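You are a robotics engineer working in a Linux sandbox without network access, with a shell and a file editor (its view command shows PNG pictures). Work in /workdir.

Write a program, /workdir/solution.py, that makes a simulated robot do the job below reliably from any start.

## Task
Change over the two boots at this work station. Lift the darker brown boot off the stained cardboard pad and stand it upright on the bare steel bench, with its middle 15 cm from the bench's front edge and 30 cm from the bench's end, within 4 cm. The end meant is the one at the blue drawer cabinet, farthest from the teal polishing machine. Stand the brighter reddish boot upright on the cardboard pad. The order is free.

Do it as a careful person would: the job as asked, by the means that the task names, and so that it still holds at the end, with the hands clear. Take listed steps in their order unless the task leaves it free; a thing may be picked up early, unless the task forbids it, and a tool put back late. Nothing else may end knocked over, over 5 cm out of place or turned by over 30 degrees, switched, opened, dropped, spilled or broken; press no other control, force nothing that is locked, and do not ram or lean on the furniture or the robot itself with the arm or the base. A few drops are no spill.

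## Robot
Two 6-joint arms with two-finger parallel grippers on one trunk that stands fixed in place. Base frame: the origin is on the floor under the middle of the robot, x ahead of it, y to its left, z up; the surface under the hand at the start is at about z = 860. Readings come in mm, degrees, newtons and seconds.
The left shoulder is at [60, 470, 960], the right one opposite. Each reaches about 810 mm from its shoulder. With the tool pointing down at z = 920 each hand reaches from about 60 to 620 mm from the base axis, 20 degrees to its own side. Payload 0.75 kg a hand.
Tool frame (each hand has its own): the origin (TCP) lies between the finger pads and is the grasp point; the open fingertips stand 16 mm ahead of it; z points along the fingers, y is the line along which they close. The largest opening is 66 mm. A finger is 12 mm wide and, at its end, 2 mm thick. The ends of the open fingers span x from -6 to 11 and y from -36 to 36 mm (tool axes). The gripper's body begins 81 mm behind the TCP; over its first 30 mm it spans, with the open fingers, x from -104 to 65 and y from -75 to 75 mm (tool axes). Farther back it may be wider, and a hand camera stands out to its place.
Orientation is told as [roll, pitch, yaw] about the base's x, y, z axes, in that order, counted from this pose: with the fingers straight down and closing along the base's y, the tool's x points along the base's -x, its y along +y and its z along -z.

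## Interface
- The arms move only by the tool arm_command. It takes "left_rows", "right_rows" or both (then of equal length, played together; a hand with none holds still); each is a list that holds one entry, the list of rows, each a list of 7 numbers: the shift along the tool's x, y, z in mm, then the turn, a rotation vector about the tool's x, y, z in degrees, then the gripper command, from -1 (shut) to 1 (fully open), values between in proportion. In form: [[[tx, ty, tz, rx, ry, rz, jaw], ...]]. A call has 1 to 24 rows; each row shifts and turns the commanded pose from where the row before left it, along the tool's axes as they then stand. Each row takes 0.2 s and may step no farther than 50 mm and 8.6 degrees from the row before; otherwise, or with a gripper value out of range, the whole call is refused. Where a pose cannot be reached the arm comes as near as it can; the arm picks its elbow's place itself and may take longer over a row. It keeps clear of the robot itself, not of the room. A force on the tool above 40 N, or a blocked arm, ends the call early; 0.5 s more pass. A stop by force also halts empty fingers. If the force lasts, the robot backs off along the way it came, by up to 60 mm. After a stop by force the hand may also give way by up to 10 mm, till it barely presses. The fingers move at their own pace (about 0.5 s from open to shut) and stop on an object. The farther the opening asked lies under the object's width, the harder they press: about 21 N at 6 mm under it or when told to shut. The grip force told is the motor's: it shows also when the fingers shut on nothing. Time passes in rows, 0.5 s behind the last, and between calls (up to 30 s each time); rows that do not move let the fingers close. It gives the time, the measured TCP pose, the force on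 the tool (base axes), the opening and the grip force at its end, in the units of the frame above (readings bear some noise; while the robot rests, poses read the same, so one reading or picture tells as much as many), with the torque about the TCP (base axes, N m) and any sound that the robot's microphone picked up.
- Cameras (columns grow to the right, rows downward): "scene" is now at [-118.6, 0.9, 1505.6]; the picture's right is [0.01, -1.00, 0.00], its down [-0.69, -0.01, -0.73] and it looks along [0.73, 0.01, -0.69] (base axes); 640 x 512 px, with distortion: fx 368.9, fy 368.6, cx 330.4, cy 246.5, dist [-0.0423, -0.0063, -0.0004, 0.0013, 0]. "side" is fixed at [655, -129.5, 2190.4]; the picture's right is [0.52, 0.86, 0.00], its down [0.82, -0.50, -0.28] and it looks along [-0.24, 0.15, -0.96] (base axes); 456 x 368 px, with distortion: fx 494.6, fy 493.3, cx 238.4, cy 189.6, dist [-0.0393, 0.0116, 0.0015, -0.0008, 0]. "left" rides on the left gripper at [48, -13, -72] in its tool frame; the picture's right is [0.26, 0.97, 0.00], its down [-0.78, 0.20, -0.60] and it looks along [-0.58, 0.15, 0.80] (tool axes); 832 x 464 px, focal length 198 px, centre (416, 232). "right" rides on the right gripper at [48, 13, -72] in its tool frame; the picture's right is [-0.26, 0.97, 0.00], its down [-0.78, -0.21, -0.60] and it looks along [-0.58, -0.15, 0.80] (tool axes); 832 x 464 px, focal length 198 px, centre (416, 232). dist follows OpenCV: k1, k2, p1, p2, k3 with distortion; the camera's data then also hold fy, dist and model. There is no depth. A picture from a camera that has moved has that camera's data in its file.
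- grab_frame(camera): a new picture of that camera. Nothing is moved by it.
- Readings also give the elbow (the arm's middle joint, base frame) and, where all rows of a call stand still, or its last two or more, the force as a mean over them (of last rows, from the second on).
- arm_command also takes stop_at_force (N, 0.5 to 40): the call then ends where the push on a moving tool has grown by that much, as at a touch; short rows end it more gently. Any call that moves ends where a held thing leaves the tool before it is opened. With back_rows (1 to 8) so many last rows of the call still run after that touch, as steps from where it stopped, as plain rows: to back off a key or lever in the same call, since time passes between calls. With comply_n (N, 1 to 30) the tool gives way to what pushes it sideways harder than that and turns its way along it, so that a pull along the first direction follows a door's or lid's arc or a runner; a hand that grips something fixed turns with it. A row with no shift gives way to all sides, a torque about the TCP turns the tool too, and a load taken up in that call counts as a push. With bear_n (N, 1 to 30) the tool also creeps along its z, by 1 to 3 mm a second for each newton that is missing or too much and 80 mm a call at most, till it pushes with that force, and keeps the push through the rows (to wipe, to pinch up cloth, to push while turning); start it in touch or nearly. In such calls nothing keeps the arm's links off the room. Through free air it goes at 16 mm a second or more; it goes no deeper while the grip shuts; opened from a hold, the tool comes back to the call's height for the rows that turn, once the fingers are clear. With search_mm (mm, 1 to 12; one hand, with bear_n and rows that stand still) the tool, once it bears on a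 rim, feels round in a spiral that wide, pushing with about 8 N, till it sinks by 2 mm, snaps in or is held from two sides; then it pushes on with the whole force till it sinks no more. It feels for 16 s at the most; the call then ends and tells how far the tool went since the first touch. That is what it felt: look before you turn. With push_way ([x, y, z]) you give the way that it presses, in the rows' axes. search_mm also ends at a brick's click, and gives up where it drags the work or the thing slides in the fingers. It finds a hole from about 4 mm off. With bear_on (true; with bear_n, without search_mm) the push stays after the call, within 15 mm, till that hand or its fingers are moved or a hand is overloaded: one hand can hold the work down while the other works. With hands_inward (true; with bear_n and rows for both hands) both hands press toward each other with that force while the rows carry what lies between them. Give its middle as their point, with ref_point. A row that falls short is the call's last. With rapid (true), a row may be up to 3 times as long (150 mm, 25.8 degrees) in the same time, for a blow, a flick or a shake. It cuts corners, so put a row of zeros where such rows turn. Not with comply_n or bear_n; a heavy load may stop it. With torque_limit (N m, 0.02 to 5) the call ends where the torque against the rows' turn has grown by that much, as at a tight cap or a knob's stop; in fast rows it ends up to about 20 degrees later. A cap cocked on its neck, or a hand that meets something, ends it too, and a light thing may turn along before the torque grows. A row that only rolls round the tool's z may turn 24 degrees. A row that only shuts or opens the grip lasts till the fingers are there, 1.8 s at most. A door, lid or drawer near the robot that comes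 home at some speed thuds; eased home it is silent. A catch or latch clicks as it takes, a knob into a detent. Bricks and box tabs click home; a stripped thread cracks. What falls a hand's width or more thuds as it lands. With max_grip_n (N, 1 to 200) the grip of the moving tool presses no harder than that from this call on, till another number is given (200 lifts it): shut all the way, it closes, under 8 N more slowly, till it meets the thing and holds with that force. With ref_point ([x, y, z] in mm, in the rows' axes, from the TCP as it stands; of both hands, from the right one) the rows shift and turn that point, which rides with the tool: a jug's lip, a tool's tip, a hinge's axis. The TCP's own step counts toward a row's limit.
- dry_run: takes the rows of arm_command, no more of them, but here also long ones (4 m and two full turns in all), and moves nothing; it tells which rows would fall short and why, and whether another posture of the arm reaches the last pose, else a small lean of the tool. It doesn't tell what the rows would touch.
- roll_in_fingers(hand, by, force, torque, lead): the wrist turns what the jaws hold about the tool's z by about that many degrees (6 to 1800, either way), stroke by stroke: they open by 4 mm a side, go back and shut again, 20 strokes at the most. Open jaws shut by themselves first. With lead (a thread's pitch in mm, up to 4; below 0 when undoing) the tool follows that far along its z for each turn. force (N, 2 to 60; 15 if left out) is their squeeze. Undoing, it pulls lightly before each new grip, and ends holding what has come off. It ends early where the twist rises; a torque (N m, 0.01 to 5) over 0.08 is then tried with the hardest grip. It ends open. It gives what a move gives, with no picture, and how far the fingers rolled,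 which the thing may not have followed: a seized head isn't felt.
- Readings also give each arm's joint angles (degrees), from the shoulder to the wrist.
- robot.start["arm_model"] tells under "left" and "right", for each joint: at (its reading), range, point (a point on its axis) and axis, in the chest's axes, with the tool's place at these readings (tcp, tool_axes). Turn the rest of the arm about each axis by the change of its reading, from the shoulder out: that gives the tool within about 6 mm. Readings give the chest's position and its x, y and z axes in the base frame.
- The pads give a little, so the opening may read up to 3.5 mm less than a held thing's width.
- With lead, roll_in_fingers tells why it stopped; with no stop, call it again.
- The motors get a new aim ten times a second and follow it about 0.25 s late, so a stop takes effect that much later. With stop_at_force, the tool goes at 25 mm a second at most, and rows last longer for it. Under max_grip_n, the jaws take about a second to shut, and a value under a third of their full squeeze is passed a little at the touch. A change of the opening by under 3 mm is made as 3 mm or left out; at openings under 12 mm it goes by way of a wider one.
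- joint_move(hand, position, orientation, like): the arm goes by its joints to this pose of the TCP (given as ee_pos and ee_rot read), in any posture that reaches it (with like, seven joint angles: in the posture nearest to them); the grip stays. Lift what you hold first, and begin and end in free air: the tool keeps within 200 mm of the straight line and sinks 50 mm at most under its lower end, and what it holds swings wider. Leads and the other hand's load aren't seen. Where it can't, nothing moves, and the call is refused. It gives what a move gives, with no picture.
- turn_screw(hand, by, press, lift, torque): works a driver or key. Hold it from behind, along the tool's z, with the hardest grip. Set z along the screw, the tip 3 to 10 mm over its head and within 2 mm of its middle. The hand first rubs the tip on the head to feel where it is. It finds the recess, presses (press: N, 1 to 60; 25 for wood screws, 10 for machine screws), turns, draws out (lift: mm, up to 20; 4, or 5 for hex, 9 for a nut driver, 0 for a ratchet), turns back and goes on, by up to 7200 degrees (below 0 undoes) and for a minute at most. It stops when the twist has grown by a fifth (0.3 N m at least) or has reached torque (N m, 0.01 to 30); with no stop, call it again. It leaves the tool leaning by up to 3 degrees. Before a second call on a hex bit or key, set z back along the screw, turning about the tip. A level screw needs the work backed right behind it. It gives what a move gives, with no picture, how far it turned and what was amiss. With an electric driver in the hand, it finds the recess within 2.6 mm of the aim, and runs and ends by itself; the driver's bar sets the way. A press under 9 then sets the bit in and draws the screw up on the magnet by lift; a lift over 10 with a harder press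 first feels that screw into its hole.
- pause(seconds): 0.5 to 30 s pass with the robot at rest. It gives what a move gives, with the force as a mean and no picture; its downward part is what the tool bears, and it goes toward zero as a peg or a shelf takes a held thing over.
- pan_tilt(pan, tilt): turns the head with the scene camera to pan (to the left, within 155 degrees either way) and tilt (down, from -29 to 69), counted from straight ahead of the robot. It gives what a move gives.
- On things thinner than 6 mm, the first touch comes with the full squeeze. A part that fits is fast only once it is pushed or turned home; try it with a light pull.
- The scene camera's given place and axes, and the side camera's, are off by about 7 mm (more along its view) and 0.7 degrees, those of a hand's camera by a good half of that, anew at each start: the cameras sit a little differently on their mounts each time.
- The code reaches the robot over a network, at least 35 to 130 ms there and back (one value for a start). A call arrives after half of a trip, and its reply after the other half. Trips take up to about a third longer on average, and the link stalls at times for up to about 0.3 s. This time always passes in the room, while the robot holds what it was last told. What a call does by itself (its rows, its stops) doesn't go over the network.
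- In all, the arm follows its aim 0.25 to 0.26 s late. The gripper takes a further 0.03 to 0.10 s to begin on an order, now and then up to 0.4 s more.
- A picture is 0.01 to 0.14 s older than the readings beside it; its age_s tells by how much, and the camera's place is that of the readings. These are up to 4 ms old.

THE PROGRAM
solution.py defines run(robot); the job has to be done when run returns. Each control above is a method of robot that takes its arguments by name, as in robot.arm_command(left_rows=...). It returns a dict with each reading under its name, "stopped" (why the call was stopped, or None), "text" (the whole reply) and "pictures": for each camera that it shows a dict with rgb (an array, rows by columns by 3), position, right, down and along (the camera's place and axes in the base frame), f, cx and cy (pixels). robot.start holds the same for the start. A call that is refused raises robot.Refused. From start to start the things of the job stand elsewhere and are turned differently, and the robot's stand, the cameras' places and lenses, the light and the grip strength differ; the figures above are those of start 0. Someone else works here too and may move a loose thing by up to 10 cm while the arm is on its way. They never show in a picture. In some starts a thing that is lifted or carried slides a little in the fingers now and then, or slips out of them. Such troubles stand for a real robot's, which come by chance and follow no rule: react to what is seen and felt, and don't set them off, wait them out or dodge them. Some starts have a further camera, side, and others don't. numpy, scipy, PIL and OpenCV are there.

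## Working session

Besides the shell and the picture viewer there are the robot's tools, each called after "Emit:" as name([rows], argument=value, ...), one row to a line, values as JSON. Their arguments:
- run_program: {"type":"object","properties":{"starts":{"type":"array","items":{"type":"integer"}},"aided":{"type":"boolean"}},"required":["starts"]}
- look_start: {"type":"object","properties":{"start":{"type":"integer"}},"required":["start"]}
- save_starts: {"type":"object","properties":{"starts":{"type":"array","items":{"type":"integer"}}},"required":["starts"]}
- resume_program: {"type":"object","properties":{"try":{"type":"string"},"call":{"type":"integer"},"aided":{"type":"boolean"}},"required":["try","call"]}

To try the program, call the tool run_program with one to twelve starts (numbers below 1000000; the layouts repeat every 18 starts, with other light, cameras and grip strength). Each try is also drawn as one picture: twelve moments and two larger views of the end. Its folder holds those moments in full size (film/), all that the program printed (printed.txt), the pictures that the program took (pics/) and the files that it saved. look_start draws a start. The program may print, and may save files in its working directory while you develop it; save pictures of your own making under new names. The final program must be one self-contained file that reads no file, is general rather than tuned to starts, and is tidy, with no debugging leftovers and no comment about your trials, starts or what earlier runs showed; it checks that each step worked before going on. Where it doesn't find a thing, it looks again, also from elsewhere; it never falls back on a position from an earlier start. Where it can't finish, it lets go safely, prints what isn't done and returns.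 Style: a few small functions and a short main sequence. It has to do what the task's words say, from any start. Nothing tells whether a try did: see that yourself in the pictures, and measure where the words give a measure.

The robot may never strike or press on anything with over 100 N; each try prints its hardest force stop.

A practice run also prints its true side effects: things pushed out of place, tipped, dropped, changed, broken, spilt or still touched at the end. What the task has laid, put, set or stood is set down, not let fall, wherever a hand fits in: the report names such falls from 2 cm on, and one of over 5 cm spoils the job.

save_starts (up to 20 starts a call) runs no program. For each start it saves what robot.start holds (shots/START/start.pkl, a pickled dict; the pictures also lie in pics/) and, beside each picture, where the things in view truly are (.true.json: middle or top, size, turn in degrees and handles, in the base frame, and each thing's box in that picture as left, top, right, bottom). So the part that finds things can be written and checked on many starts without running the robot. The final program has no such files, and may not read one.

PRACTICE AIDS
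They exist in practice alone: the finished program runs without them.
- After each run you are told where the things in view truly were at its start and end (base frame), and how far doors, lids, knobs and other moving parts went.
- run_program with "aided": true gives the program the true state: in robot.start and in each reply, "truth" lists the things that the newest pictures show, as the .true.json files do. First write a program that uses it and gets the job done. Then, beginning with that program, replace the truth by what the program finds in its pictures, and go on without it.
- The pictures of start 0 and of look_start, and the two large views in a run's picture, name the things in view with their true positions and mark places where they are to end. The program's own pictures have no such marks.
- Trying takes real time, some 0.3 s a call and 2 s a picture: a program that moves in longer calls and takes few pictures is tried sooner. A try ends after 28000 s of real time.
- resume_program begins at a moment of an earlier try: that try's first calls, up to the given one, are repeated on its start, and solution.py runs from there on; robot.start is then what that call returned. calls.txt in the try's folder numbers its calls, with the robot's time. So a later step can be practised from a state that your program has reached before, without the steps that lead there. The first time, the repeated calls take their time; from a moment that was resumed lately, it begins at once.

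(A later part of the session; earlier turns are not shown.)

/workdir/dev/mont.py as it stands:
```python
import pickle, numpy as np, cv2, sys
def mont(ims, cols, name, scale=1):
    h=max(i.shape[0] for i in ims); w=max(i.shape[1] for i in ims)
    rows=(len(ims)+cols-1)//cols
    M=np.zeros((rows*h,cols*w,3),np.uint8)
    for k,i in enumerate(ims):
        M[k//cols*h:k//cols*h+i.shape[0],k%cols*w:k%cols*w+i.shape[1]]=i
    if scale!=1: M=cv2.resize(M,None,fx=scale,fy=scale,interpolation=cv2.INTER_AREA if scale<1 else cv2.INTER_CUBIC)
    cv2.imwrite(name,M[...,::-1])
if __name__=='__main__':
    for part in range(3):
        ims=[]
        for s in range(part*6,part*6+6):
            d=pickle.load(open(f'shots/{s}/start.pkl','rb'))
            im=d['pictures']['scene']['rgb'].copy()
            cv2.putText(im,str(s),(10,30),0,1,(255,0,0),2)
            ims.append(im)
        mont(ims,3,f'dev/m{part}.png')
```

```bash
cd /workdir; python3 -c "
import pickle, json, numpy as np, glob
for s in range(18):
    d=pickle.load(open(f'shots/{s}/start.pkl','rb'))
    print(s, len(d['pictures']), d['left_ee_pos'], d['right_ee_pos'], d['head pan, tilt'], d['pictures']['scene']['position'].tolist(), d['pictures']['scene']['f'])
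    T={}; O={}
    for f in glob.glob(f'shots/{s}/pics/*.true.json'):
        for t in json.load(open(f))['things']:
            if 'centre' in t and 'size' in t: T[t['name']]=t
            else: O[t['name']]=t
    for n in sorted(T):
        t=T[n]; print('    ',n[:6],t['centre'],t['size'][0],t['yaw'],t['tilt'], end='')
    print()
    for n in O: print('      ',O[n])
"
```

```text
0 4 [351.5, 227.2, 1069.5] [282.7, -64.8, 1069.1] [0.6, 43.4] [-118.6, 0.9, 1505.6] 368.9
     dark r [579.0, 179.0, 962.0] 269.0 90.0 0     reddis [348.0, 249.0, 959.0] 269.0 -91.0 0     staine [590.0, 230.0, 862.0] 450.0 90.0 0
1 4 [353.8, 223.6, 1069.7] [278.3, -79.6, 1069.4] [-2.1, 49.7] [-124.4, -3.0, 1496.3] 308.1
     dark r [629.0, 179.0, 962.0] 269.0 90.0 0     reddis [405.0, 247.0, 959.0] 269.0 90.0 0     staine [640.0, 230.0, 862.0] 450.0 90.0 0
       {'name': 'finishing bench top', 'top': [692.0, 750.0, 860.0], 'size': [2390.0, 676.0], 'yaw': -90.0}
2 4 [357.3, 218.1, 1069.8] [277.7, -83.6, 1090.4] [-1.1, 35.6] [-112.7, -1.9, 1518.1] 321.9
     dark r [579.0, 129.0, 962.0] 269.0 90.0 0     reddis [384.0, 253.0, 959.0] 269.0 102.0 0     staine [590.0, 180.0, 862.0] 450.0 90.0 0
3 4 [371.9, 259.0, 1069.9] [285.0, -55.1, 1067.9] [-5.4, 42.4] [-118.1, -8.3, 1507.3] 365.2
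     dark r [579.0, 129.0, 962.0] 269.0 90.0 0     reddis [373.0, 189.0, 959.0] 269.0 94.0 0     staine [590.0, 180.0, 862.0] 450.0 90.0 0
4 4 [282.1, 215.1, 1139.6] [288.8, -28.3, 1068.5] [1.9, 39.8] [-115.6, 3.0, 1511.4] 367.4
     dark r [629.0, 179.0, 962.0] 269.0 90.0 0     reddis [406.0, 232.0, 959.0] 269.0 97.0 0     staine [640.0, 230.0, 862.0] 450.0 90.0 0
5 4 [285.4, 755.8, 1056.6] [286.2, -46.2, 1068.9] [-0.6, 32.8] [-110.9, -1.0, 1522.8] 325.7
     dark r [579.0, 129.0, 962.0] 269.0 90.0 0     reddis [416.0, 234.0, 959.0] 269.0 92.0 0     staine [590.0, 180.0, 862.0] 450.0 90.0 0
       {'name': 'detector switch', 'centre': [433.0, 990.0, 925.0], 'handles': [[433.0, 990.0, 930.0]], 'moves': 'turns', 'axis': [0.0, 0.0, -1.0], 'pivot': [433.0, 990.0, 915.0], 'now': 0.0, 'shut_open': [0.0, 90.0], 'box': [514, 284, 531, 305]}
6 4 [352.5, 226.1, 1070.6] [289.9, -14.2, 1067.6] [3.3, 40.2] [-116.0, 5.2, 1510.8] 321.5
     dark r [579.0, 179.0, 962.0] 269.0 90.0 0     reddis [372.0, 278.0, 959.0] 269.0 78.0 0     staine [590.0, 230.0, 862.0] 450.0 90.0 0
7 4 [333.8, 252.3, 1070.3] [287.3, -39.9, 1068.8] [0.0, 37.5] [-113.9, -0.0, 1515.1] 310.9
     dark r [629.0, 179.0, 962.0] 269.0 90.0 0     reddis [407.0, 281.0, 959.0] 269.0 103.0 0     staine [640.0, 230.0, 862.0] 450.0 90.0 0
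8 4 [294.6, 197.7, 1133.0] [278.9, -80.2, 1068.8] [-3.9, 44.4] [-119.6, -6.0, 1504.2] 374.9
     dark r [579.0, 129.0, 962.0] 269.0 90.0 0     reddis [376.0, 186.0, 959.0] 269.0 94.0 0     staine [590.0, 180.0, 862.0] 450.0 90.0 0
9 4 [343.1, 239.1, 1070.3] [281.1, -72.2, 1069.4] [-7.3, 43.5] [-119.3, -11.2, 1505.6] 324.0
     dark r [579.0, 129.0, 962.0] 269.0 90.0 0     reddis [366.0, 185.0, 959.0] 269.0 110.0 0     staine [590.0, 180.0, 862.0] 450.0 90.0 0
10 4 [416.1, 331.6, 1070.1] [286.7, -42.1, 1068.5] [-0.9, 51.9] [-126.7, -1.3, 1493.1] 319.6
     dark r [579.0, 179.0, 962.0] 269.0 90.0 0     reddis [396.0, 249.0, 959.0] 269.0 88.0 0     staine [590.0, 230.0, 862.0] 450.0 90.0 0
11 4 [371.9, 286.7, 1093.2] [285.4, -50.9, 1068.4] [-3.6, 48.7] [-123.6, -5.2, 1497.7] 306.5
     dark r [579.0, 129.0, 962.0] 269.0 90.0 0     reddis [415.0, 240.0, 959.0] 269.0 91.0 0     staine [590.0, 180.0, 862.0] 450.0 90.0 0
12 4 [379.2, 319.6, 1070.5] [288.1, -34.0, 1068.3] [2.8, 48.5] [-123.3, 4.0, 1498.0] 318.3
     dark r [579.0, 179.0, 962.0] 269.0 90.0 0     reddis [389.0, 264.0, 959.0] 269.0 76.0 0     staine [590.0, 230.0, 862.0] 450.0 90.0 0
13 4 [309.3, 173.5, 1070.0] [280.1, -75.2, 1068.2] [-3.7, 46.8] [-121.8, -5.5, 1500.5] 349.6
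     dark r [579.0, 129.0, 962.0] 269.0 90.0 0     reddis [375.0, 225.0, 959.0] 269.0 102.0 0     staine [590.0, 180.0, 862.0] 450.0 90.0 0
14 4 [307.8, 175.6, 1070.5] [271.7, -101.4, 1069.1] [-2.1, 51.7] [-126.6, -2.9, 1493.5] 321.9
     dark r [579.0, 129.0, 962.0] 269.0 90.0 0     reddis [389.0, 197.0, 959.0] 269.0 80.0 0     staine [590.0, 180.0, 862.0] 450.0 90.0 0
15 4 [292.4, 200.8, 1131.7] [273.0, -97.9, 1069.6] [-1.2, 43.7] [-118.8, -1.9, 1505.3] 367.5
     dark r [579.0, 129.0, 962.0] 269.0 90.0 0     reddis [374.0, 220.0, 959.0] 269.0 99.0 0     staine [590.0, 180.0, 862.0] 450.0 90.0 0
16 4 [295.0, 195.6, 1134.8] [281.0, -71.8, 1108.4] [-1.2, 50.5] [-125.3, -1.8, 1495.1] 332.5
     dark r [579.0, 179.0, 962.0] 269.0 90.0 0     reddis [364.0, 239.0, 959.0] 269.0 82.0 0     staine [590.0, 230.0, 862.0] 450.0 90.0 0
17 4 [304.6, 181.4, 1070.3] [274.1, -95.1, 1105.4] [-4.9, 47.3] [-122.4, -7.3, 1499.8] 368.4
     dark r [579.0, 129.0, 962.0] 269.0 90.0 0     reddis [412.0, 191.0, 959.0] 269.0 91.0 0     staine [590.0, 180.0, 862.0] 450.0 90.0 0
```

View /workdir/runs/002_start9/pics/000_scene.png

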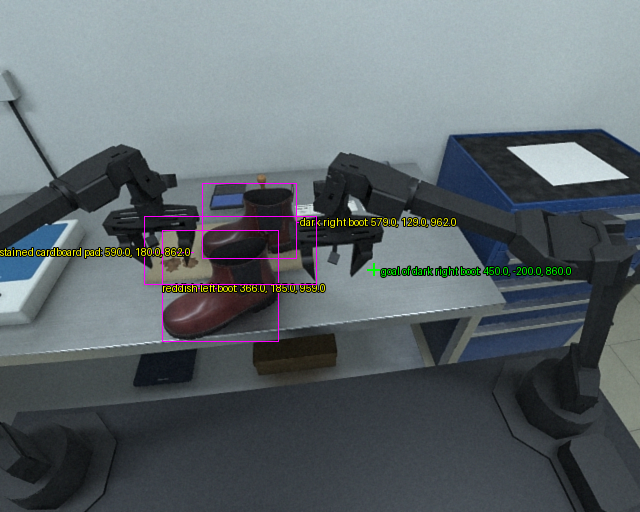

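```bash
cd /workdir; cat > dev/lib0.py <<'E'
import numpy as np, cv2, pickle, time
from scipy.spatial.transform import Rotation as Rot
np.set_printoptions(precision=1, suppress=True, linewidth=200)
DOWN = np.diag([-1., 1., -1.])
def rz(a): return Rot.from_euler('z', a, degrees=True).as_matrix()
def ry(a): return Rot.from_euler('y', a, degrees=True).as_matrix()
def rx(a): return Rot.from_euler('x', a, degrees=True).as_matrix()
def pose(r, h):
    return np.array(r[h+'_ee_pos'], float), Rot.from_euler('xyz', r[h+'_ee_rot'], degrees=True).as_matrix() @ DOWN
LOG=[]
class Arm:
    def __init__(s, robot, h):
        s.robot, s.h = robot, h
        s.p, s.R = pose(robot.start, h); s.jaw = 1.; s.r = robot.start
    def rows(s, p, R, step=40, turn=7):
        rv = Rot.from_matrix(s.R.T @ R).as_rotvec(degrees=True)
        n = max(1, int(np.ceil(max(np.linalg.norm(p-s.p)/step, np.linalg.norm(rv)/turn))))
        out=[]; Rk=s.R; d=(p-s.p)/n; dR=Rot.from_rotvec(rv/n, degrees=True).as_matrix()
        for k in range(n):
            out.append([*map(float,Rk.T@d), *map(float,rv/n), s.jaw]); Rk=Rk@dR
        return out
    def go(s, p, R=None, step=40, turn=7, jaw=None, tag='', extra=0, **kw):
        p=np.array(p,float); R=s.R if R is None else R
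        if jaw is not None: s.jaw=jaw
        rows=s.rows(p,R,step,turn)+[[0,0,0,0,0,0,s.jaw]]*extra
        for i in range(0,len(rows),24):
            t=time.time()
            s.r=s.robot.arm_command(**{s.h+'_rows':[rows[i:i+24]]}, **kw)
            if s.r['stopped']: break
        s.p,s.R=p,R
        mp,mR=pose(s.r,s.h)
        print(tag,s.h,'t',s.r['time_s'],'cmd',p,'err',mp-p,'rot',Rot.from_matrix(mR@R.T).as_rotvec(degrees=True),'F',s.r[s.h+'_wrist_force'],'M',s.r[s.h+'_moment'],'w',s.r[s.h+'_grip_width'],s.r[s.h+'_grasp_force'],'q',s.r[s.h+'_joint angles'],s.r['stopped'],list(s.r.get('pictures',{})))
        return s.r
def snap(robot, cam, tag=''):
    r=robot.grab_frame(camera=cam); r=dict(r); r['tag']=tag; LOG.append(r); return r
def dump(): pickle.dump(LOG,open('log.pkl','wb'))
E
cat > dev/e1.py <<'E'
def run(robot):
    L,Rr=Arm(robot,'left'),Arm(robot,'right')
    r=L.go(L.p+[0,0,80]); print(r['text']); print([k for k in r])
    Rr.go(Rr.p+[0,0,80])
    Rr.go([250,-450,1150],DOWN)
    L.go([250,520,1150],DOWN)
    r=snap(robot,'scene'); print(r['text']); print([k for k in r])
    snap(robot,'side')
    r=robot.pan_tilt(pan=15,tilt=45); print(r['text']); print(list(r.get('pictures',{})))
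    snap(robot,'scene')
    for p,R in [([350,300,1150],DOWN),([350,290,1100],rz(-90)@DOWN),([350,290,1100],rz(-45)@DOWN),([350,290,1100],DOWN),([500,200,1120],ry(-30)@DOWN),([560,160,1090],ry(-35)@DOWN),([579,150,1060],ry(-35)@DOWN),([500,250,1120],ry(-30)@DOWN),([500,350,1050],rz(-45)@ry(-45)@DOWN)]:
        L.go(p,R); snap(robot,'left')
    L.go([400,400,1150],DOWN)
    Rr.go([350,0,1000],rz(45)@ry(-50)@DOWN); snap(robot,'right')
    Rr.go([400,-20,930],rz(45)@ry(-60)@DOWN); snap(robot,'right')
    dump()
E
cat dev/lib0.py dev/e1.py > solution.py
```

```text
(no output)
```

Emit:
run_program(starts=[0], aided=true)

```text
start 0: the program ran to its end; ended at 34 s after 31 calls; force stops 0; side effects: boot work l was dragged, not carried; picture: runs/003_start0/film.png
truly, at the start (base frame, mm): dark right boot middle [579.0, 179.0, 962.0], turned 90.0 degrees; reddish left boot middle [348.0, 249.0, 959.0], turned -91.0 degrees; stained cardboard pad middle [590.0, 230.0, 862.0], turned 90.0 degrees
truly, at the end (base frame, mm): dark right boot middle [579.0, 179.0, 962.0], turned 90.0 degrees; reddish left boot middle [384.0, 183.0, 959.0], turned -95.0 degrees; stained cardboard pad middle [590.0, 230.0, 862.0], turned 90.0 degrees; inspection ticket middle [740.0, 0.0, 860.0], turned -89.0 degrees; inspection ticket middle [740.0, -110.0, 860.0], turned -87.0 degrees; inspection ticket middle [740.0, -220.0, 860.0], turned -89.0 degrees
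-0.32, -0.07]
right_grip_width: 66.0
right_grasp_force: 0.1
right_joint angles: [4.7, -28.5, 0.0, 99.7, 1.0, 109.2, 5.0]
right_elbow: [-30.2, -478.2, 1252.0]
chest position: [0.1, 0.2, 960.0]
chest axes: [[1.0, 0.0, 0.0], [0.0, 1.0, 0.0], [0.0, 0.0, 1.0]]
head pan, tilt: [14.9, 45.0]
[]
 left t 10.7 cmd [ 350.  300. 1150.] err [-4.4  4.2 -1. ] rot [-0.4  0.2  0. ] F [-12.3, 7.3, -12.5] M [-0.1, -0.05, -0.07] w 66.0 0.0 q [29.9, -3.2, 0.0, 76.6, 0.5, 106.6, 29.9] None []
 left t 14.1 cmd [ 350.  290. 1100.] err [0.2 1.4 2.3] rot [-0.   0.1  0.6] F [7.1, -2.9, 9.9] M [0.19, 0.3, 0.05] w 66.0 0.1 q [31.6, -3.0, 0.0, 85.5, 0.0, 97.6, -57.8] None []
 left t 16.2 cmd [ 350.  290. 1100.] err [-0.1 -0.1  2. ] rot [-0.1  0.  -0.3] F [1.6, -2.1, 3.5] M [-0.07, 0.0, -0.03] w 66.0 0.0 q [31.8, -3.0, 0.0, 85.6, 0.1, 97.4, -13.5] None []
 left t 18.4 cmd [ 350.  290. 1100.] err [0.  0.  1.8] rot [-0.2  0.1 -0.5] F [-2.0, 0.2, -1.9] M [-0.23, -0.24, -0.04] w 66.0 0.1 q [31.7, -3.0, 0.0, 85.6, 0.2, 97.4, 31.2] None []
 left t 20.1 cmd [ 500.  200. 1120.] err [-2.8  3.  -0.2] rot [-0.   0.8  0.1] F [-14.7, 12.8, -9.6] M [0.11, 0.37, 0.06] w 66.0 0.1 q [38.2, 15.7, 0.0, 62.4, -17.9, 78.7, 38.1] None []
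 left t 21.3 cmd [ 560.  160. 1090.] err [-1.7  3.  -0.2] rot [0.2 0.8 0.1] F [-19.0, 16.6, -10.0] M [0.16, 0.41, 0.11] w 66.0 0.1 q [38.6, 29.9, 0.0, 47.7, -21.4, 75.7, 38.9] None []
 left t 22.2 cmd [ 579.  150. 1060.] err [-2.9 -2.   0.7] rot [ 0.2  0.7 -0.2] F [-22.8, 17.2, -10.3] M [0.14, 0.35, 0.09] w 66.0 0.0 q [38.6, 35.2, 0.0, 44.2, -21.5, 73.8, 39.4] None []
 left t 23.8 cmd [ 500.  250. 1120.] err [ 6.4  0.2 -8.3] rot [ 0.1  0.6 -0.1] F [16.0, -10.5, 8.1] M [-0.11, -0.35, -0.07] w 66.0 0.0 q [32.3, 10.9, 0.0, 71.0, -16.0, 73.3, 33.4] None []
 left t 26.0 cmd [ 500.  350. 1050.] err [1.3 0.7 0.3] rot [0.1 0.2 0.3] F [10.8, -1.7, 3.3] M [0.1, -0.29, 0.21] w 66.0 0.0 q [3.4, -1.8, 0.0, 105.2, 39.3, 47.3, -61.0] None []
 left t 28.6 cmd [ 400.  400. 1150.] err [-3.2  0.8  1.8] rot [-0.7 -0.4 -0.2] F [-13.9, 4.2, -12.8] M [-0.12, -0.22, -0.03] w 66.0 0.0 q [11.3, -0.6, 0.0, 73.0, 0.6, 107.2, 11.2] None []
 right t 32.0 cmd [ 350.    0. 1000.] err [-1.8 -5.1  5.7] rot [ 0.3  0.1 -0.4] F [-5.0, -9.2, 2.6] M [-0.27, 0.17, -0.24] w 66.0 0.0 q [63.2, 11.8, 0.0, 99.3, -35.6, 24.5, 45.4] None []
 right t 33.5 cmd [400. -20. 930.] err [-1.6  2.2 14.1] rot [ 1.1  0.1 -0.1] F [2.0, -0.3, 5.0] M [-0.03, 0.31, 0.2] w 66.0 0.1 q [56.7, 19.1, 0.0, 108.3, -127.4, 12.4, 134.6] None []
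```

View /workdir/runs/003_start0/film.png

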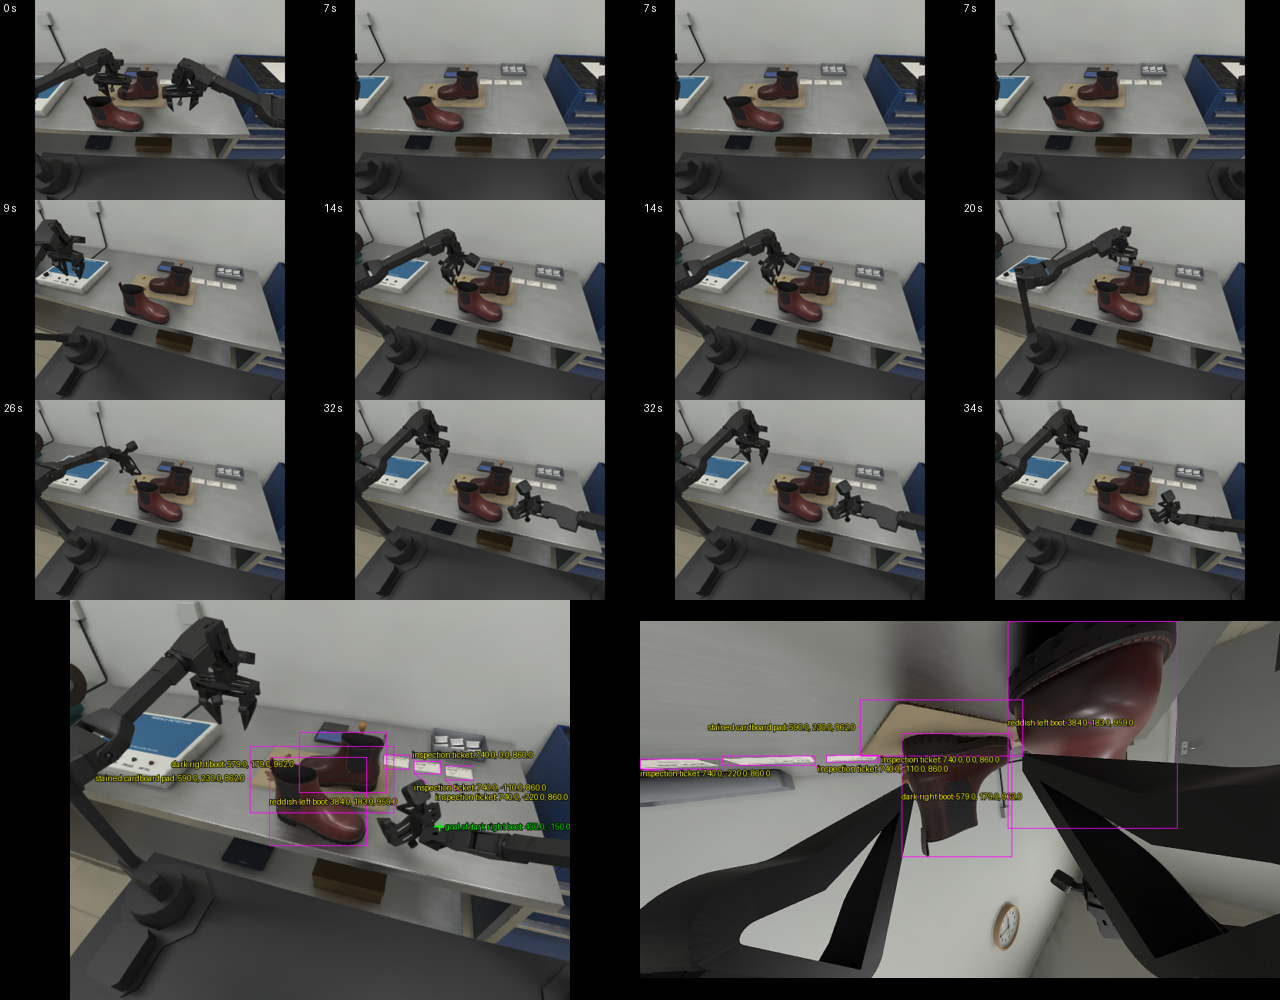

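```bash
cd /workdir; ls runs/003_start0 runs/003_start0/*/; cat runs/003_start0/calls.txt | cut -c1-200 | head -40; head -c 3500 runs/003_start0/printed.txt
```

```text
runs/003_start0:
calls.txt
film
film.png
log.pkl
pics
printed.txt
solution.py

runs/003_start0/film/:
00_0s.png
01_7s.png
02_7s.png
03_7s.png
04_9s.png
05_14s.png
06_14s.png
07_20s.png
08_26s.png
09_32s.png
10_32s.png
11_34s.png

runs/003_start0/pics/:
000_left.json
000_left.png
000_right.json
000_right.png
000_scene.json
000_scene.png
000_side.json
000_side.png
006_scene.json
006_scene.png
007_side.json
007_side.png
009_scene.json
009_scene.png
011_left.json
011_left.png
014_left.json
014_left.png
016_left.json
016_left.png
018_left.json
018_left.png
021_left.json
021_left.png
023_left.json
023_left.png
025_left.json
025_left.png
027_left.json
027_left.png
030_left.json
030_left.png
034_right.json
034_right.png
036_right.json
036_right.png
1 1.0 s arm_command
2 2.1 s arm_command
3 4.8 s arm_command
4 7.0 s arm_command
5 7.1 s grab_frame
6 7.2 s grab_frame
7 8.6 s pan_tilt
8 8.7 s grab_frame
9 10.7 s arm_command
10 10.8 s grab_frame
11 14.1 s arm_command
12 14.2 s grab_frame
13 16.2 s arm_command
14 16.3 s grab_frame
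15 18.4 s arm_command
16 18.5 s grab_frame
17 20.1 s arm_command
18 20.3 s grab_frame
19 21.3 s arm_command
20 21.4 s grab_frame
21 22.2 s arm_command
22 22.4 s grab_frame
23 23.8 s arm_command
24 23.9 s grab_frame
25 26.0 s arm_command
26 26.1 s grab_frame
27 28.6 s arm_command
28 32.0 s arm_command
29 32.1 s grab_frame
30 33.5 s arm_command
31 33.7 s grab_frame
 left t 1.0 cmd [ 351.5  227.2 1149.5] err [-2.4  2.2  2.6] rot [-0.  -0.3  0. ] F [-12.4, 12.0, -13.3] M [-0.11, -0.21, 0.0] w 66.0 0.1 q [39.9, 7.0, 0.0, 63.2, -0.2, 110.3, 39.6] None []
time_s: 1.0
left_ee_pos: [349.1, 229.4, 1152.1]
left_ee_rot: [0.5, 0.2, -0.1]
left_wrist_force: [-12.4, 12.0, -13.3]
left_moment: [-0.11, -0.21, 0.0]
left_grip_width: 66.0
left_grasp_force: 0.1
left_joint angles: [39.9, 7.0, 0.0, 63.2, -0.2, 110.3, 39.6]
left_elbow: [133.1, 409.1, 1250.9]
right_ee_pos: [282.4, -65.5, 1069.2]
right_ee_rot: [-0.8, 0.5, 0.1]
right_wrist_force: [-6.5, -11.0, -7.9]
right_moment: [0.27, -0.2, -0.03]
right_grip_width: 66.0
right_grasp_force: 0.0
right_joint angles: [61.2, 22.5, 0.0, 57.0, 0.0, 101.5, 61.0]
right_elbow: [142.0, -321.0, 1213.9]
left joints allow a turn about the tool's z of: [210.0, -130.0]
chest position: [0.1, 0.2, 960.0]
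chest axes: [[1.0, 0.0, 0.0], [0.0, 1.0, 0.0], [0.0, 0.0, 1.0]]
head pan, tilt: [0.6, 43.4]
['stopped', 'text', 'time_s', 'left_ee_pos', 'left_ee_rot', 'left_wrist_force', 'left_moment', 'left_grip_width', 'left_grasp_force', 'left_joint angles', 'left_elbow', 'right_ee_pos', 'right_ee_rot', 'right_wrist_force', 'right_moment', 'right_grip_width', 'right_grasp_force', 'right_joint angles', 'right_elbow', "left joints allow a turn about the tool's z of", 'chest position', 'chest axes', 'head pan, tilt', 'truth', 'pictures']
 right t 2.1 cmd [ 282.7  -64.8 1149.1] err [-0.9 -1.2  4.9] rot [ 1.8 -1.   0. ] F [-9.7, -19.2, -20.6] M [2.37, -1.34, -0.01] w 66.0 0.0 q [61.2, 32.3, 0.0, 22.7, 0.0, 123.8, 61.1] None []
 right t 4.8 cmd [ 250. -450. 1150.] err [ 2.2  0.8 -1. ] rot [0.8 0.3 0.2] F [10.4, 2.2, 7.5] M [-0.05, -0.32, -0.06] w 66.0 0.2 q [5.4, -28.3, 0.0, 99.5, 0.9, 109.1, 5.4] None []
 left t 7.0 cmd [ 250.  520. 1150.] err [ 3.8  2.4 -0.8] rot [-0.7 -0.1 -0.1] F [9.7, 3.9, 8.6] M [0.22, -0.33, 0.06] w 66.0 0.1 q [-15.9, -27.0, 0.0, 98.6, 0.8, 108.6, -15.8] None []
taken
['stopped', 'text', 'taken', 'truth', 'pictures', 'tag']
time_s: 8.6
left_ee_pos: [252.9, 523.9, 1149.3]
left_ee_rot: [-0.8, 0.0, 0.1]
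left_wrist_force: [9.1, 1.3, 7.5]
left_moment: [0.14, -0.32, 0.08]
left_grip_width: 66.0
left_grasp_force: 0.0
left_joint angles: [-16.4, -27.1, 0.0, 98.7, 0.8, 108.6, -16.1]
left_elbow: [-20.1, 445.9, 1254.1]
right_ee_pos: [251.0, -450.9, 1149.2]
right_ee_rot: [0.9, 0.4, 0.0]
right_wrist_force: [8.5, 2.3, 6.3]
right_moment: [-0.06, -0.32, -0.07]
right_grip_width: 66.0
right_grasp_force: 0.1
right_joint angles: [4.7, -28.5, 0.0, 99.7, 1.0, 109.2, 5.0]
right_elbow: [-30.2, -478.2, 1252.0]
chest position: [0.1, 0.2, 960.0]
chest axes: [[1.0, 0.0, 0.0], [0.0, 1.0, 0.0], [0.0, 0.0, 1.0]]
head pan, tilt: [14.9, 45.0]
[]
 left t 10.7 cmd [ 350.  300. 1150.] err [-4.4  4.2 -1. ] rot [-0.4  0.2  0. ] F [-12.3, 7.3, -12.5] M [-0.1, -0.05, -0.07] w 66.0 0.0 q [29.9, -3.2, 0.0, 76.6, 0.5, 106.6, 29.9] None []
 left t 14.1 cmd [ 350.  290. 1100.] err [0.2 1.4 2.3] rot [-0.   0.1  0.6] F [7.1, -2.9, 9.9] M [0.19, 0.3, 0.05] w 66.0 0.1 q [31.6, -3.0, 0.0, 85.5, 0.0, 97.6, -57.8] None []
 left t 16.2 cmd [ 350.  290. 1100.] err [-0.1 -0.1  2. ] rot [-0.1  0.  -0.3] F [1.6, -2.1, 3.5] M [-0.07, 0.0, -0.03] w 66.0 0.0 q [31.8, -3.0, 0.0, 85.6, 0.1, 97.4, -13.5] None []
 left t 18.4 cmd [ 350.  290. 1100.] err [0.  0.  1.8] rot [-0.2  0.1 -0.5] F [-2.0, 0.2, -1.9] M [-0.23, -0.24, -0.04] w 66.0 0.1 q [31.7, -3.0, 0.0, 85.6, 0.2, 97.4, 31.2] None []
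 left t 20.1 cmd [ 500.  200. 1120.] err [-2.8  3.  -0.2] 
```

```bash
cd /workdir; python3 -c "
import pickle,sys,cv2
sys.path.insert(0,'dev')
from mont import mont
L=pickle.load(open('runs/003_start0/log.pkl','rb'))
for r in L:
    print(list(r['pictures']), [(t['name'][:6],t.get('centre'),t.get('yaw')) for t in r['truth']] if isinstance(r['truth'],list) else r['truth'])
ims=[list(r['pictures'].values())[0]['rgb'] for r in L[3:]]
mont(ims[:6],2,'dev/a.png'); mont(ims[6:],2,'dev/b.png')
im=L[0]['pictures']['scene']['rgb']; mont([im[130:400,60:600]],1,'dev/c.png',3)
"
```

```text
['scene'] [('dark r', [579.0, 179.0, 962.0], 90.0), ('reddis', [348.0, 249.0, 959.0], -91.0), ('staine', [590.0, 230.0, 862.0], 90.0)]
['side'] [('dark r', [579.0, 179.0, 962.0], 90.0), ('reddis', [348.0, 249.0, 959.0], -91.0), ('staine', [590.0, 230.0, 862.0], 90.0)]
['scene'] [('dark r', [579.0, 179.0, 962.0], 90.0), ('reddis', [348.0, 249.0, 959.0], -91.0), ('staine', [590.0, 230.0, 862.0], 90.0)]
['left'] [('dark r', [579.0, 179.0, 962.0], 90.0), ('reddis', [348.0, 249.0, 959.0], -91.0), ('staine', [590.0, 230.0, 862.0], 90.0)]
['left'] [('dark r', [579.0, 179.0, 962.0], 90.0), ('reddis', [384.0, 183.0, 959.0], -95.0), ('staine', [590.0, 230.0, 862.0], 90.0)]
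['left'] [('dark r', [579.0, 179.0, 962.0], 90.0), ('finish', None, -90.0), ('reddis', [384.0, 183.0, 959.0], -95.0), ('staine', [590.0, 230.0, 862.0], 90.0)]
['left'] [('dark r', [579.0, 179.0, 962.0], 90.0), ('reddis', [384.0, 183.0, 959.0], -95.0), ('staine', [590.0, 230.0, 862.0], 90.0)]
['left'] [('dark r', [579.0, 179.0, 962.0], 90.0), ('finish', None, -90.0), ('reddis', [384.0, 183.0, 959.0], -95.0), ('staine', [590.0, 230.0, 862.0], 90.0), ('inspec', [740.0, 0.0, 860.0], -89.0), ('rubber', [850.0, 150.0, 899.0], -95.0), ('ink pa', [850.0, 270.0, 868.0], -90.0)]
['left'] [('dark r', [579.0, 179.0, 962.0], 90.0), ('finish', None, -90.0), ('reddis', [384.0, 183.0, 959.0], -95.0), ('staine', [590.0, 230.0, 862.0], 90.0), ('inspec', [740.0, 0.0, 860.0], -89.0), ('rubber', [850.0, 150.0, 899.0], -95.0), ('ink pa', [850.0, 270.0, 868.0], -90.0), ('inspec', [740.0, -110.0, 860.0], -87.0)]
['left'] [('dark r', [579.0, 179.0, 962.0], 90.0), ('reddis', [384.0, 183.0, 959.0], -95.0), ('staine', [590.0, 230.0, 862.0], 90.0), ('inspec', [740.0, 0.0, 860.0], -89.0), ('rubber', [850.0, 150.0, 899.0], -95.0), ('ink pa', [850.0, 270.0, 868.0], -90.0), ('inspec', [740.0, -110.0, 860.0], -87.0), ('inspec', [740.0, -220.0, 860.0], -89.0)]
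['left'] [('dark r', [579.0, 179.0, 962.0], 90.0), ('finish', None, -90.0), ('reddis', [384.0, 183.0, 959.0], -95.0), ('staine', [590.0, 230.0, 862.0], 90.0), ('ink pa', [850.0, 270.0, 868.0], -90.0), ('rubber', [850.0, 150.0, 899.0], -95.0), ('inspec', [740.0, 0.0, 860.0], -89.0)]
['left'] [('dark r', [579.0, 179.0, 962.0], 90.0), ('reddis', [384.0, 183.0, 959.0], -95.0), ('staine', [590.0, 230.0, 862.0], 90.0), ('ink pa', [850.0, 270.0, 868.0], -90.0), ('rubber', [850.0, 150.0, 899.0], -95.0)]
['right'] [('dark r', [579.0, 179.0, 962.0], 90.0), ('reddis', [384.0, 183.0, 959.0], -95.0), ('staine', [590.0, 230.0, 862.0], 90.0), ('inspec', [740.0, 0.0, 860.0], -89.0), ('inspec', [740.0, -110.0, 860.0], -87.0)]
['right'] [('dark r', [579.0, 179.0, 962.0], 90.0), ('reddis', [384.0, 183.0, 959.0], -95.0), ('staine', [590.0, 230.0, 862.0], 90.0), ('inspec', [740.0, 0.0, 860.0], -89.0), ('inspec', [740.0, -110.0, 860.0], -87.0), ('inspec', [740.0, -220.0, 860.0], -89.0)]
```

View /workdir/dev/a.png

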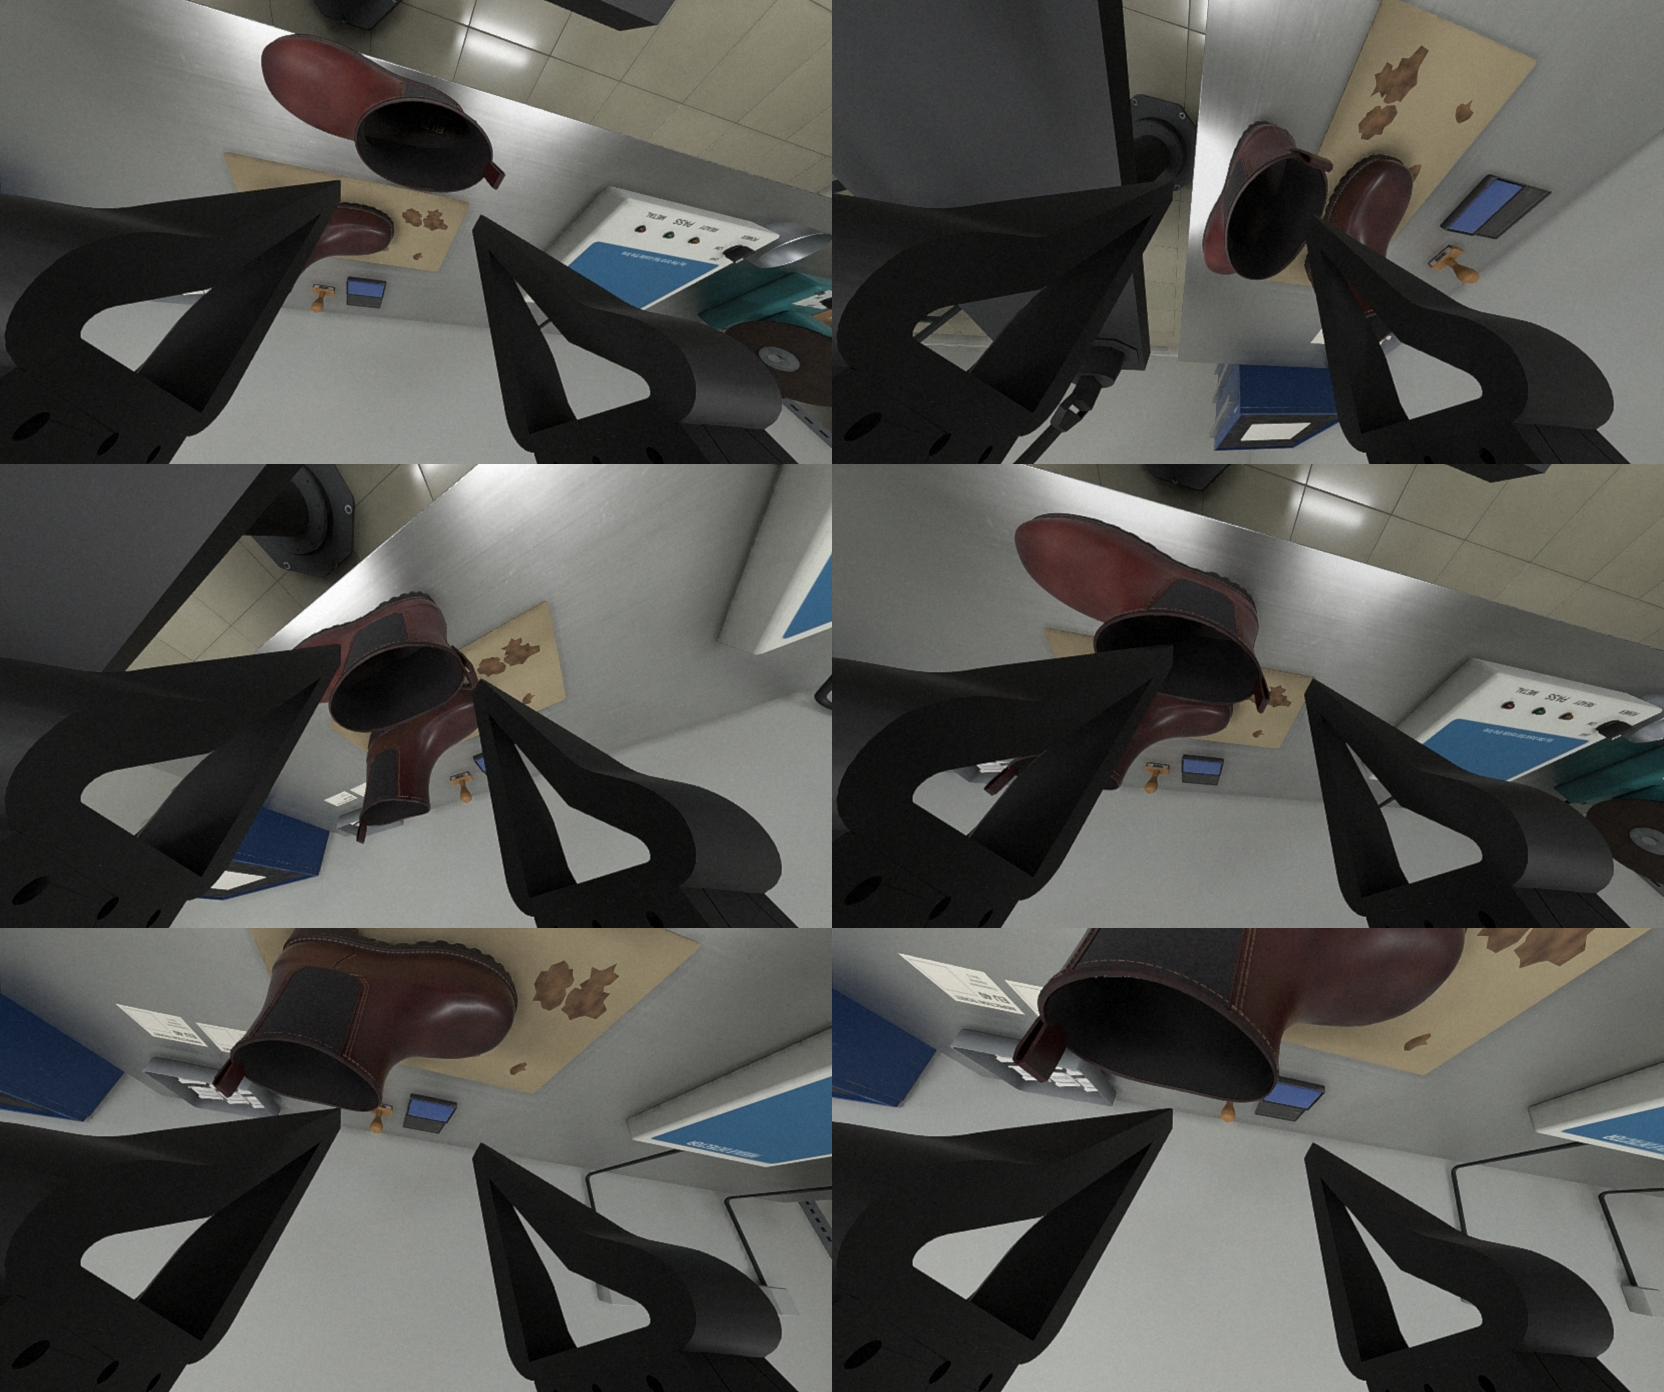

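View /workdir/dev/b.png

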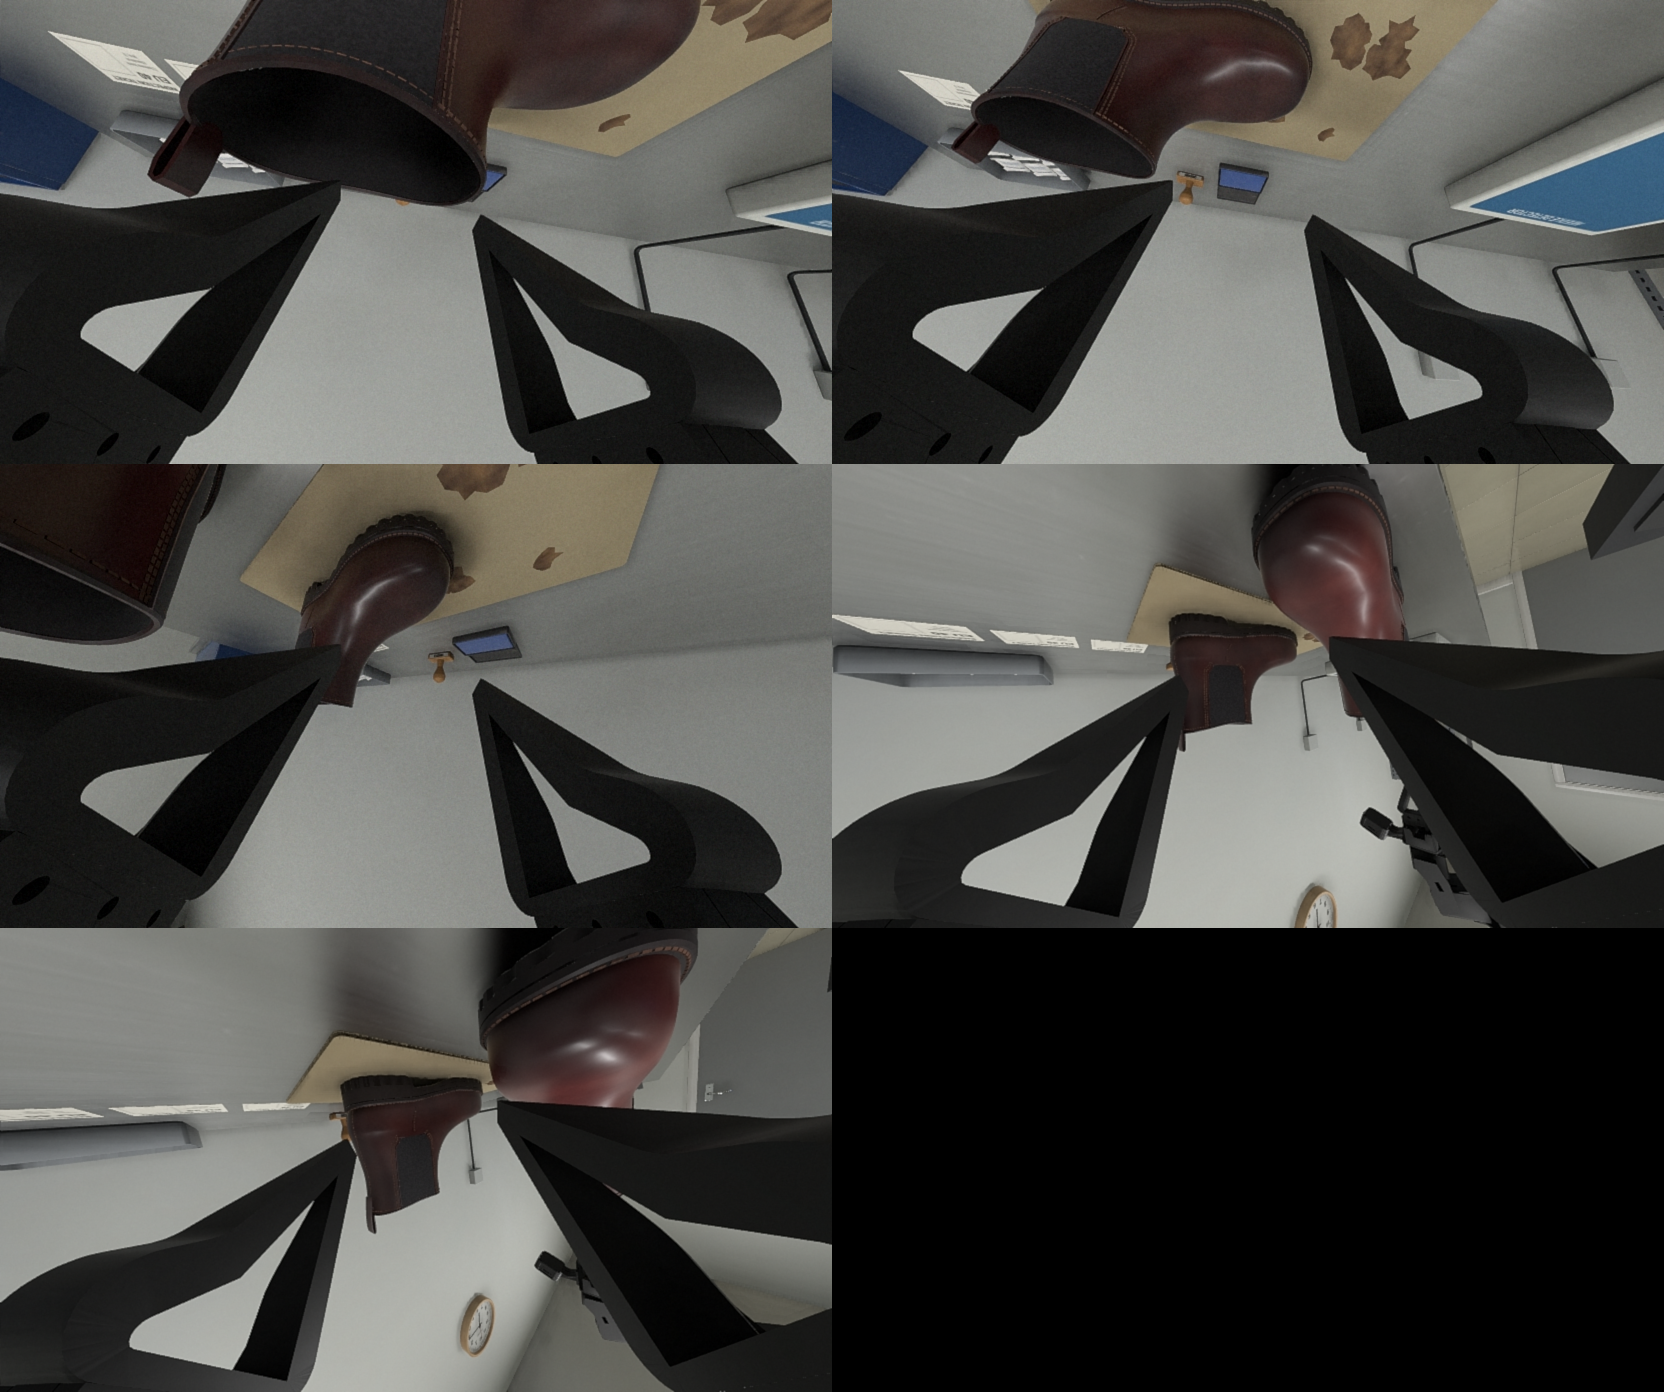

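View /workdir/dev/c.png

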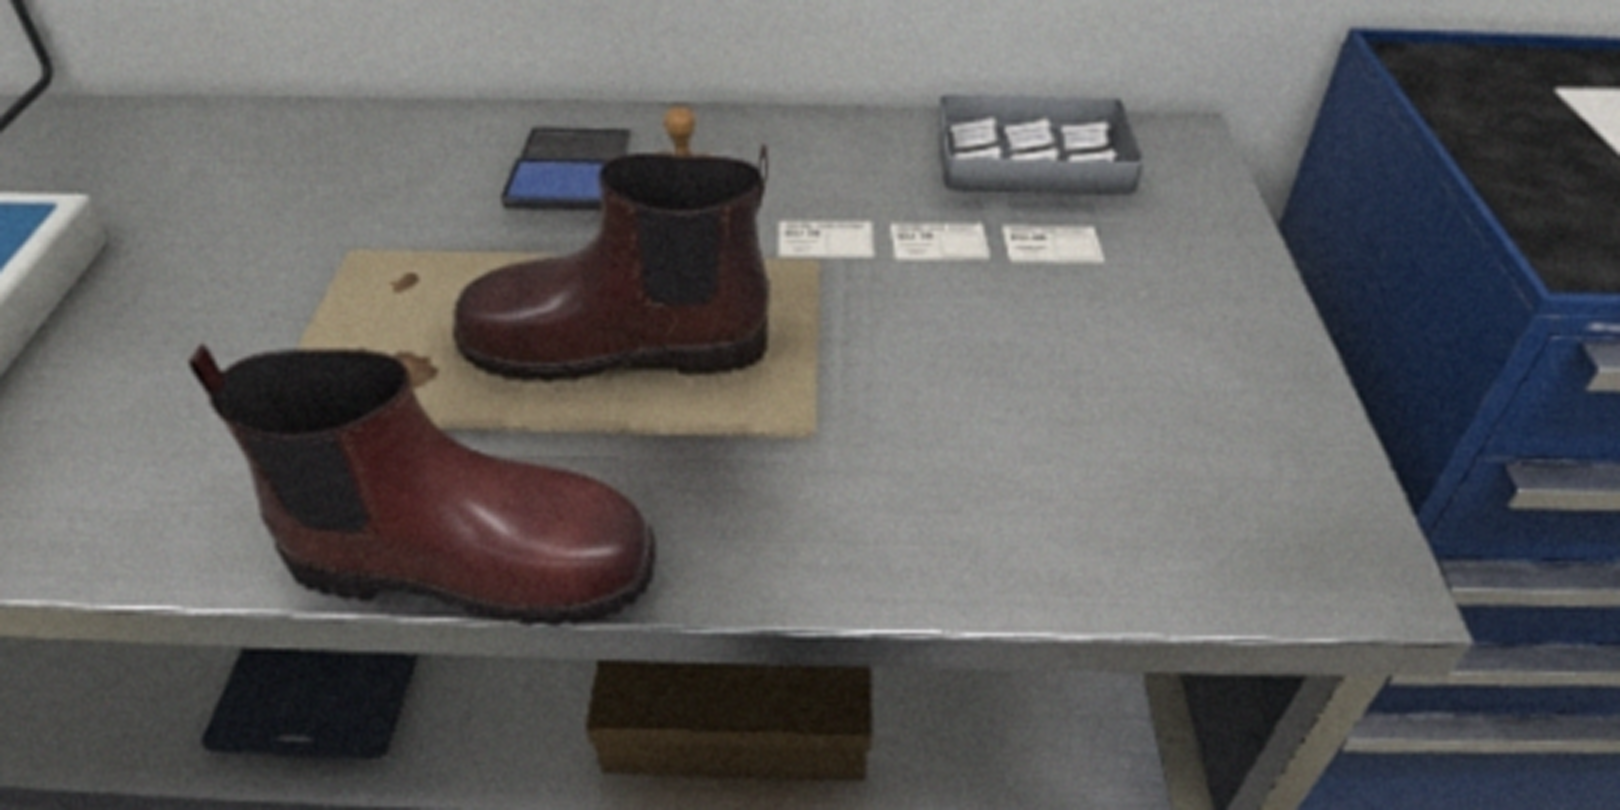

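```bash
cd /workdir; cat > dev/cam.py <<'E'
import numpy as np, cv2
from scipy.spatial.transform import Rotation as Rot
np.set_printoptions(precision=1, suppress=True, linewidth=200)
def camR(p): 
    R=np.array([p['right'],p['down'],p['along']],float); u,s,v=np.linalg.svd(R); return u@v
def Kmat(p): return np.array([[p['f'],0,p['cx']],[0,p.get('fy',p['f']),p['cy']],[0,0,1.]])
def undist(p):
    if p.get('dist') is None: return p['rgb']
    return cv2.undistort(p['rgb'],Kmat(p),np.array(p['dist'],float))
def proj(K,R,c,X):
    q=(X-c)@R.T; z=np.maximum(q[...,2:],5); return q[...,:2]/z*[K[0,0],K[1,1]]+K[:2,2]
E
cat > dev/t1.py <<'E'
import sys,pickle; sys.path.insert(0,'dev')
from cam import *; from mont import mont
L=pickle.load(open('runs/003_start0/log.pkl','rb'))
ims=[]
def box(c,s,yaw):
    a=np.radians(yaw); R=np.array([[np.cos(a),-np.sin(a),0],[np.sin(a),np.cos(a),0],[0,0,1]])
    P=np.array([[i,j,k] for i in(-.5,.5) for j in(-.5,.5) for k in(-.5,.5)])*s@R.T+c
    return [(P[i],P[j]) for i in range(8) for j in range(i) if bin(i^j).count('1')==1]
for k in [0,1,3,4,7,12]:
    r=L[k]; p=list(r['pictures'].values())[0]; im=undist(p).copy()
    for t in r['truth']:
        if 'centre' in t and 'size' in t:
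            for a,b in box(np.array(t['centre']),np.array(t['size']),t['yaw']):
                u=proj(Kmat(p),camR(p),p['position'],np.array([a,b])).round().astype(int); cv2.line(im,tuple(u[0]),tuple(u[1]),(0,255,0),1)
    ims.append(im)
mont(ims,2,'dev/a.png')
E
python3 dev/t1.py
```

```text
(no output)
```

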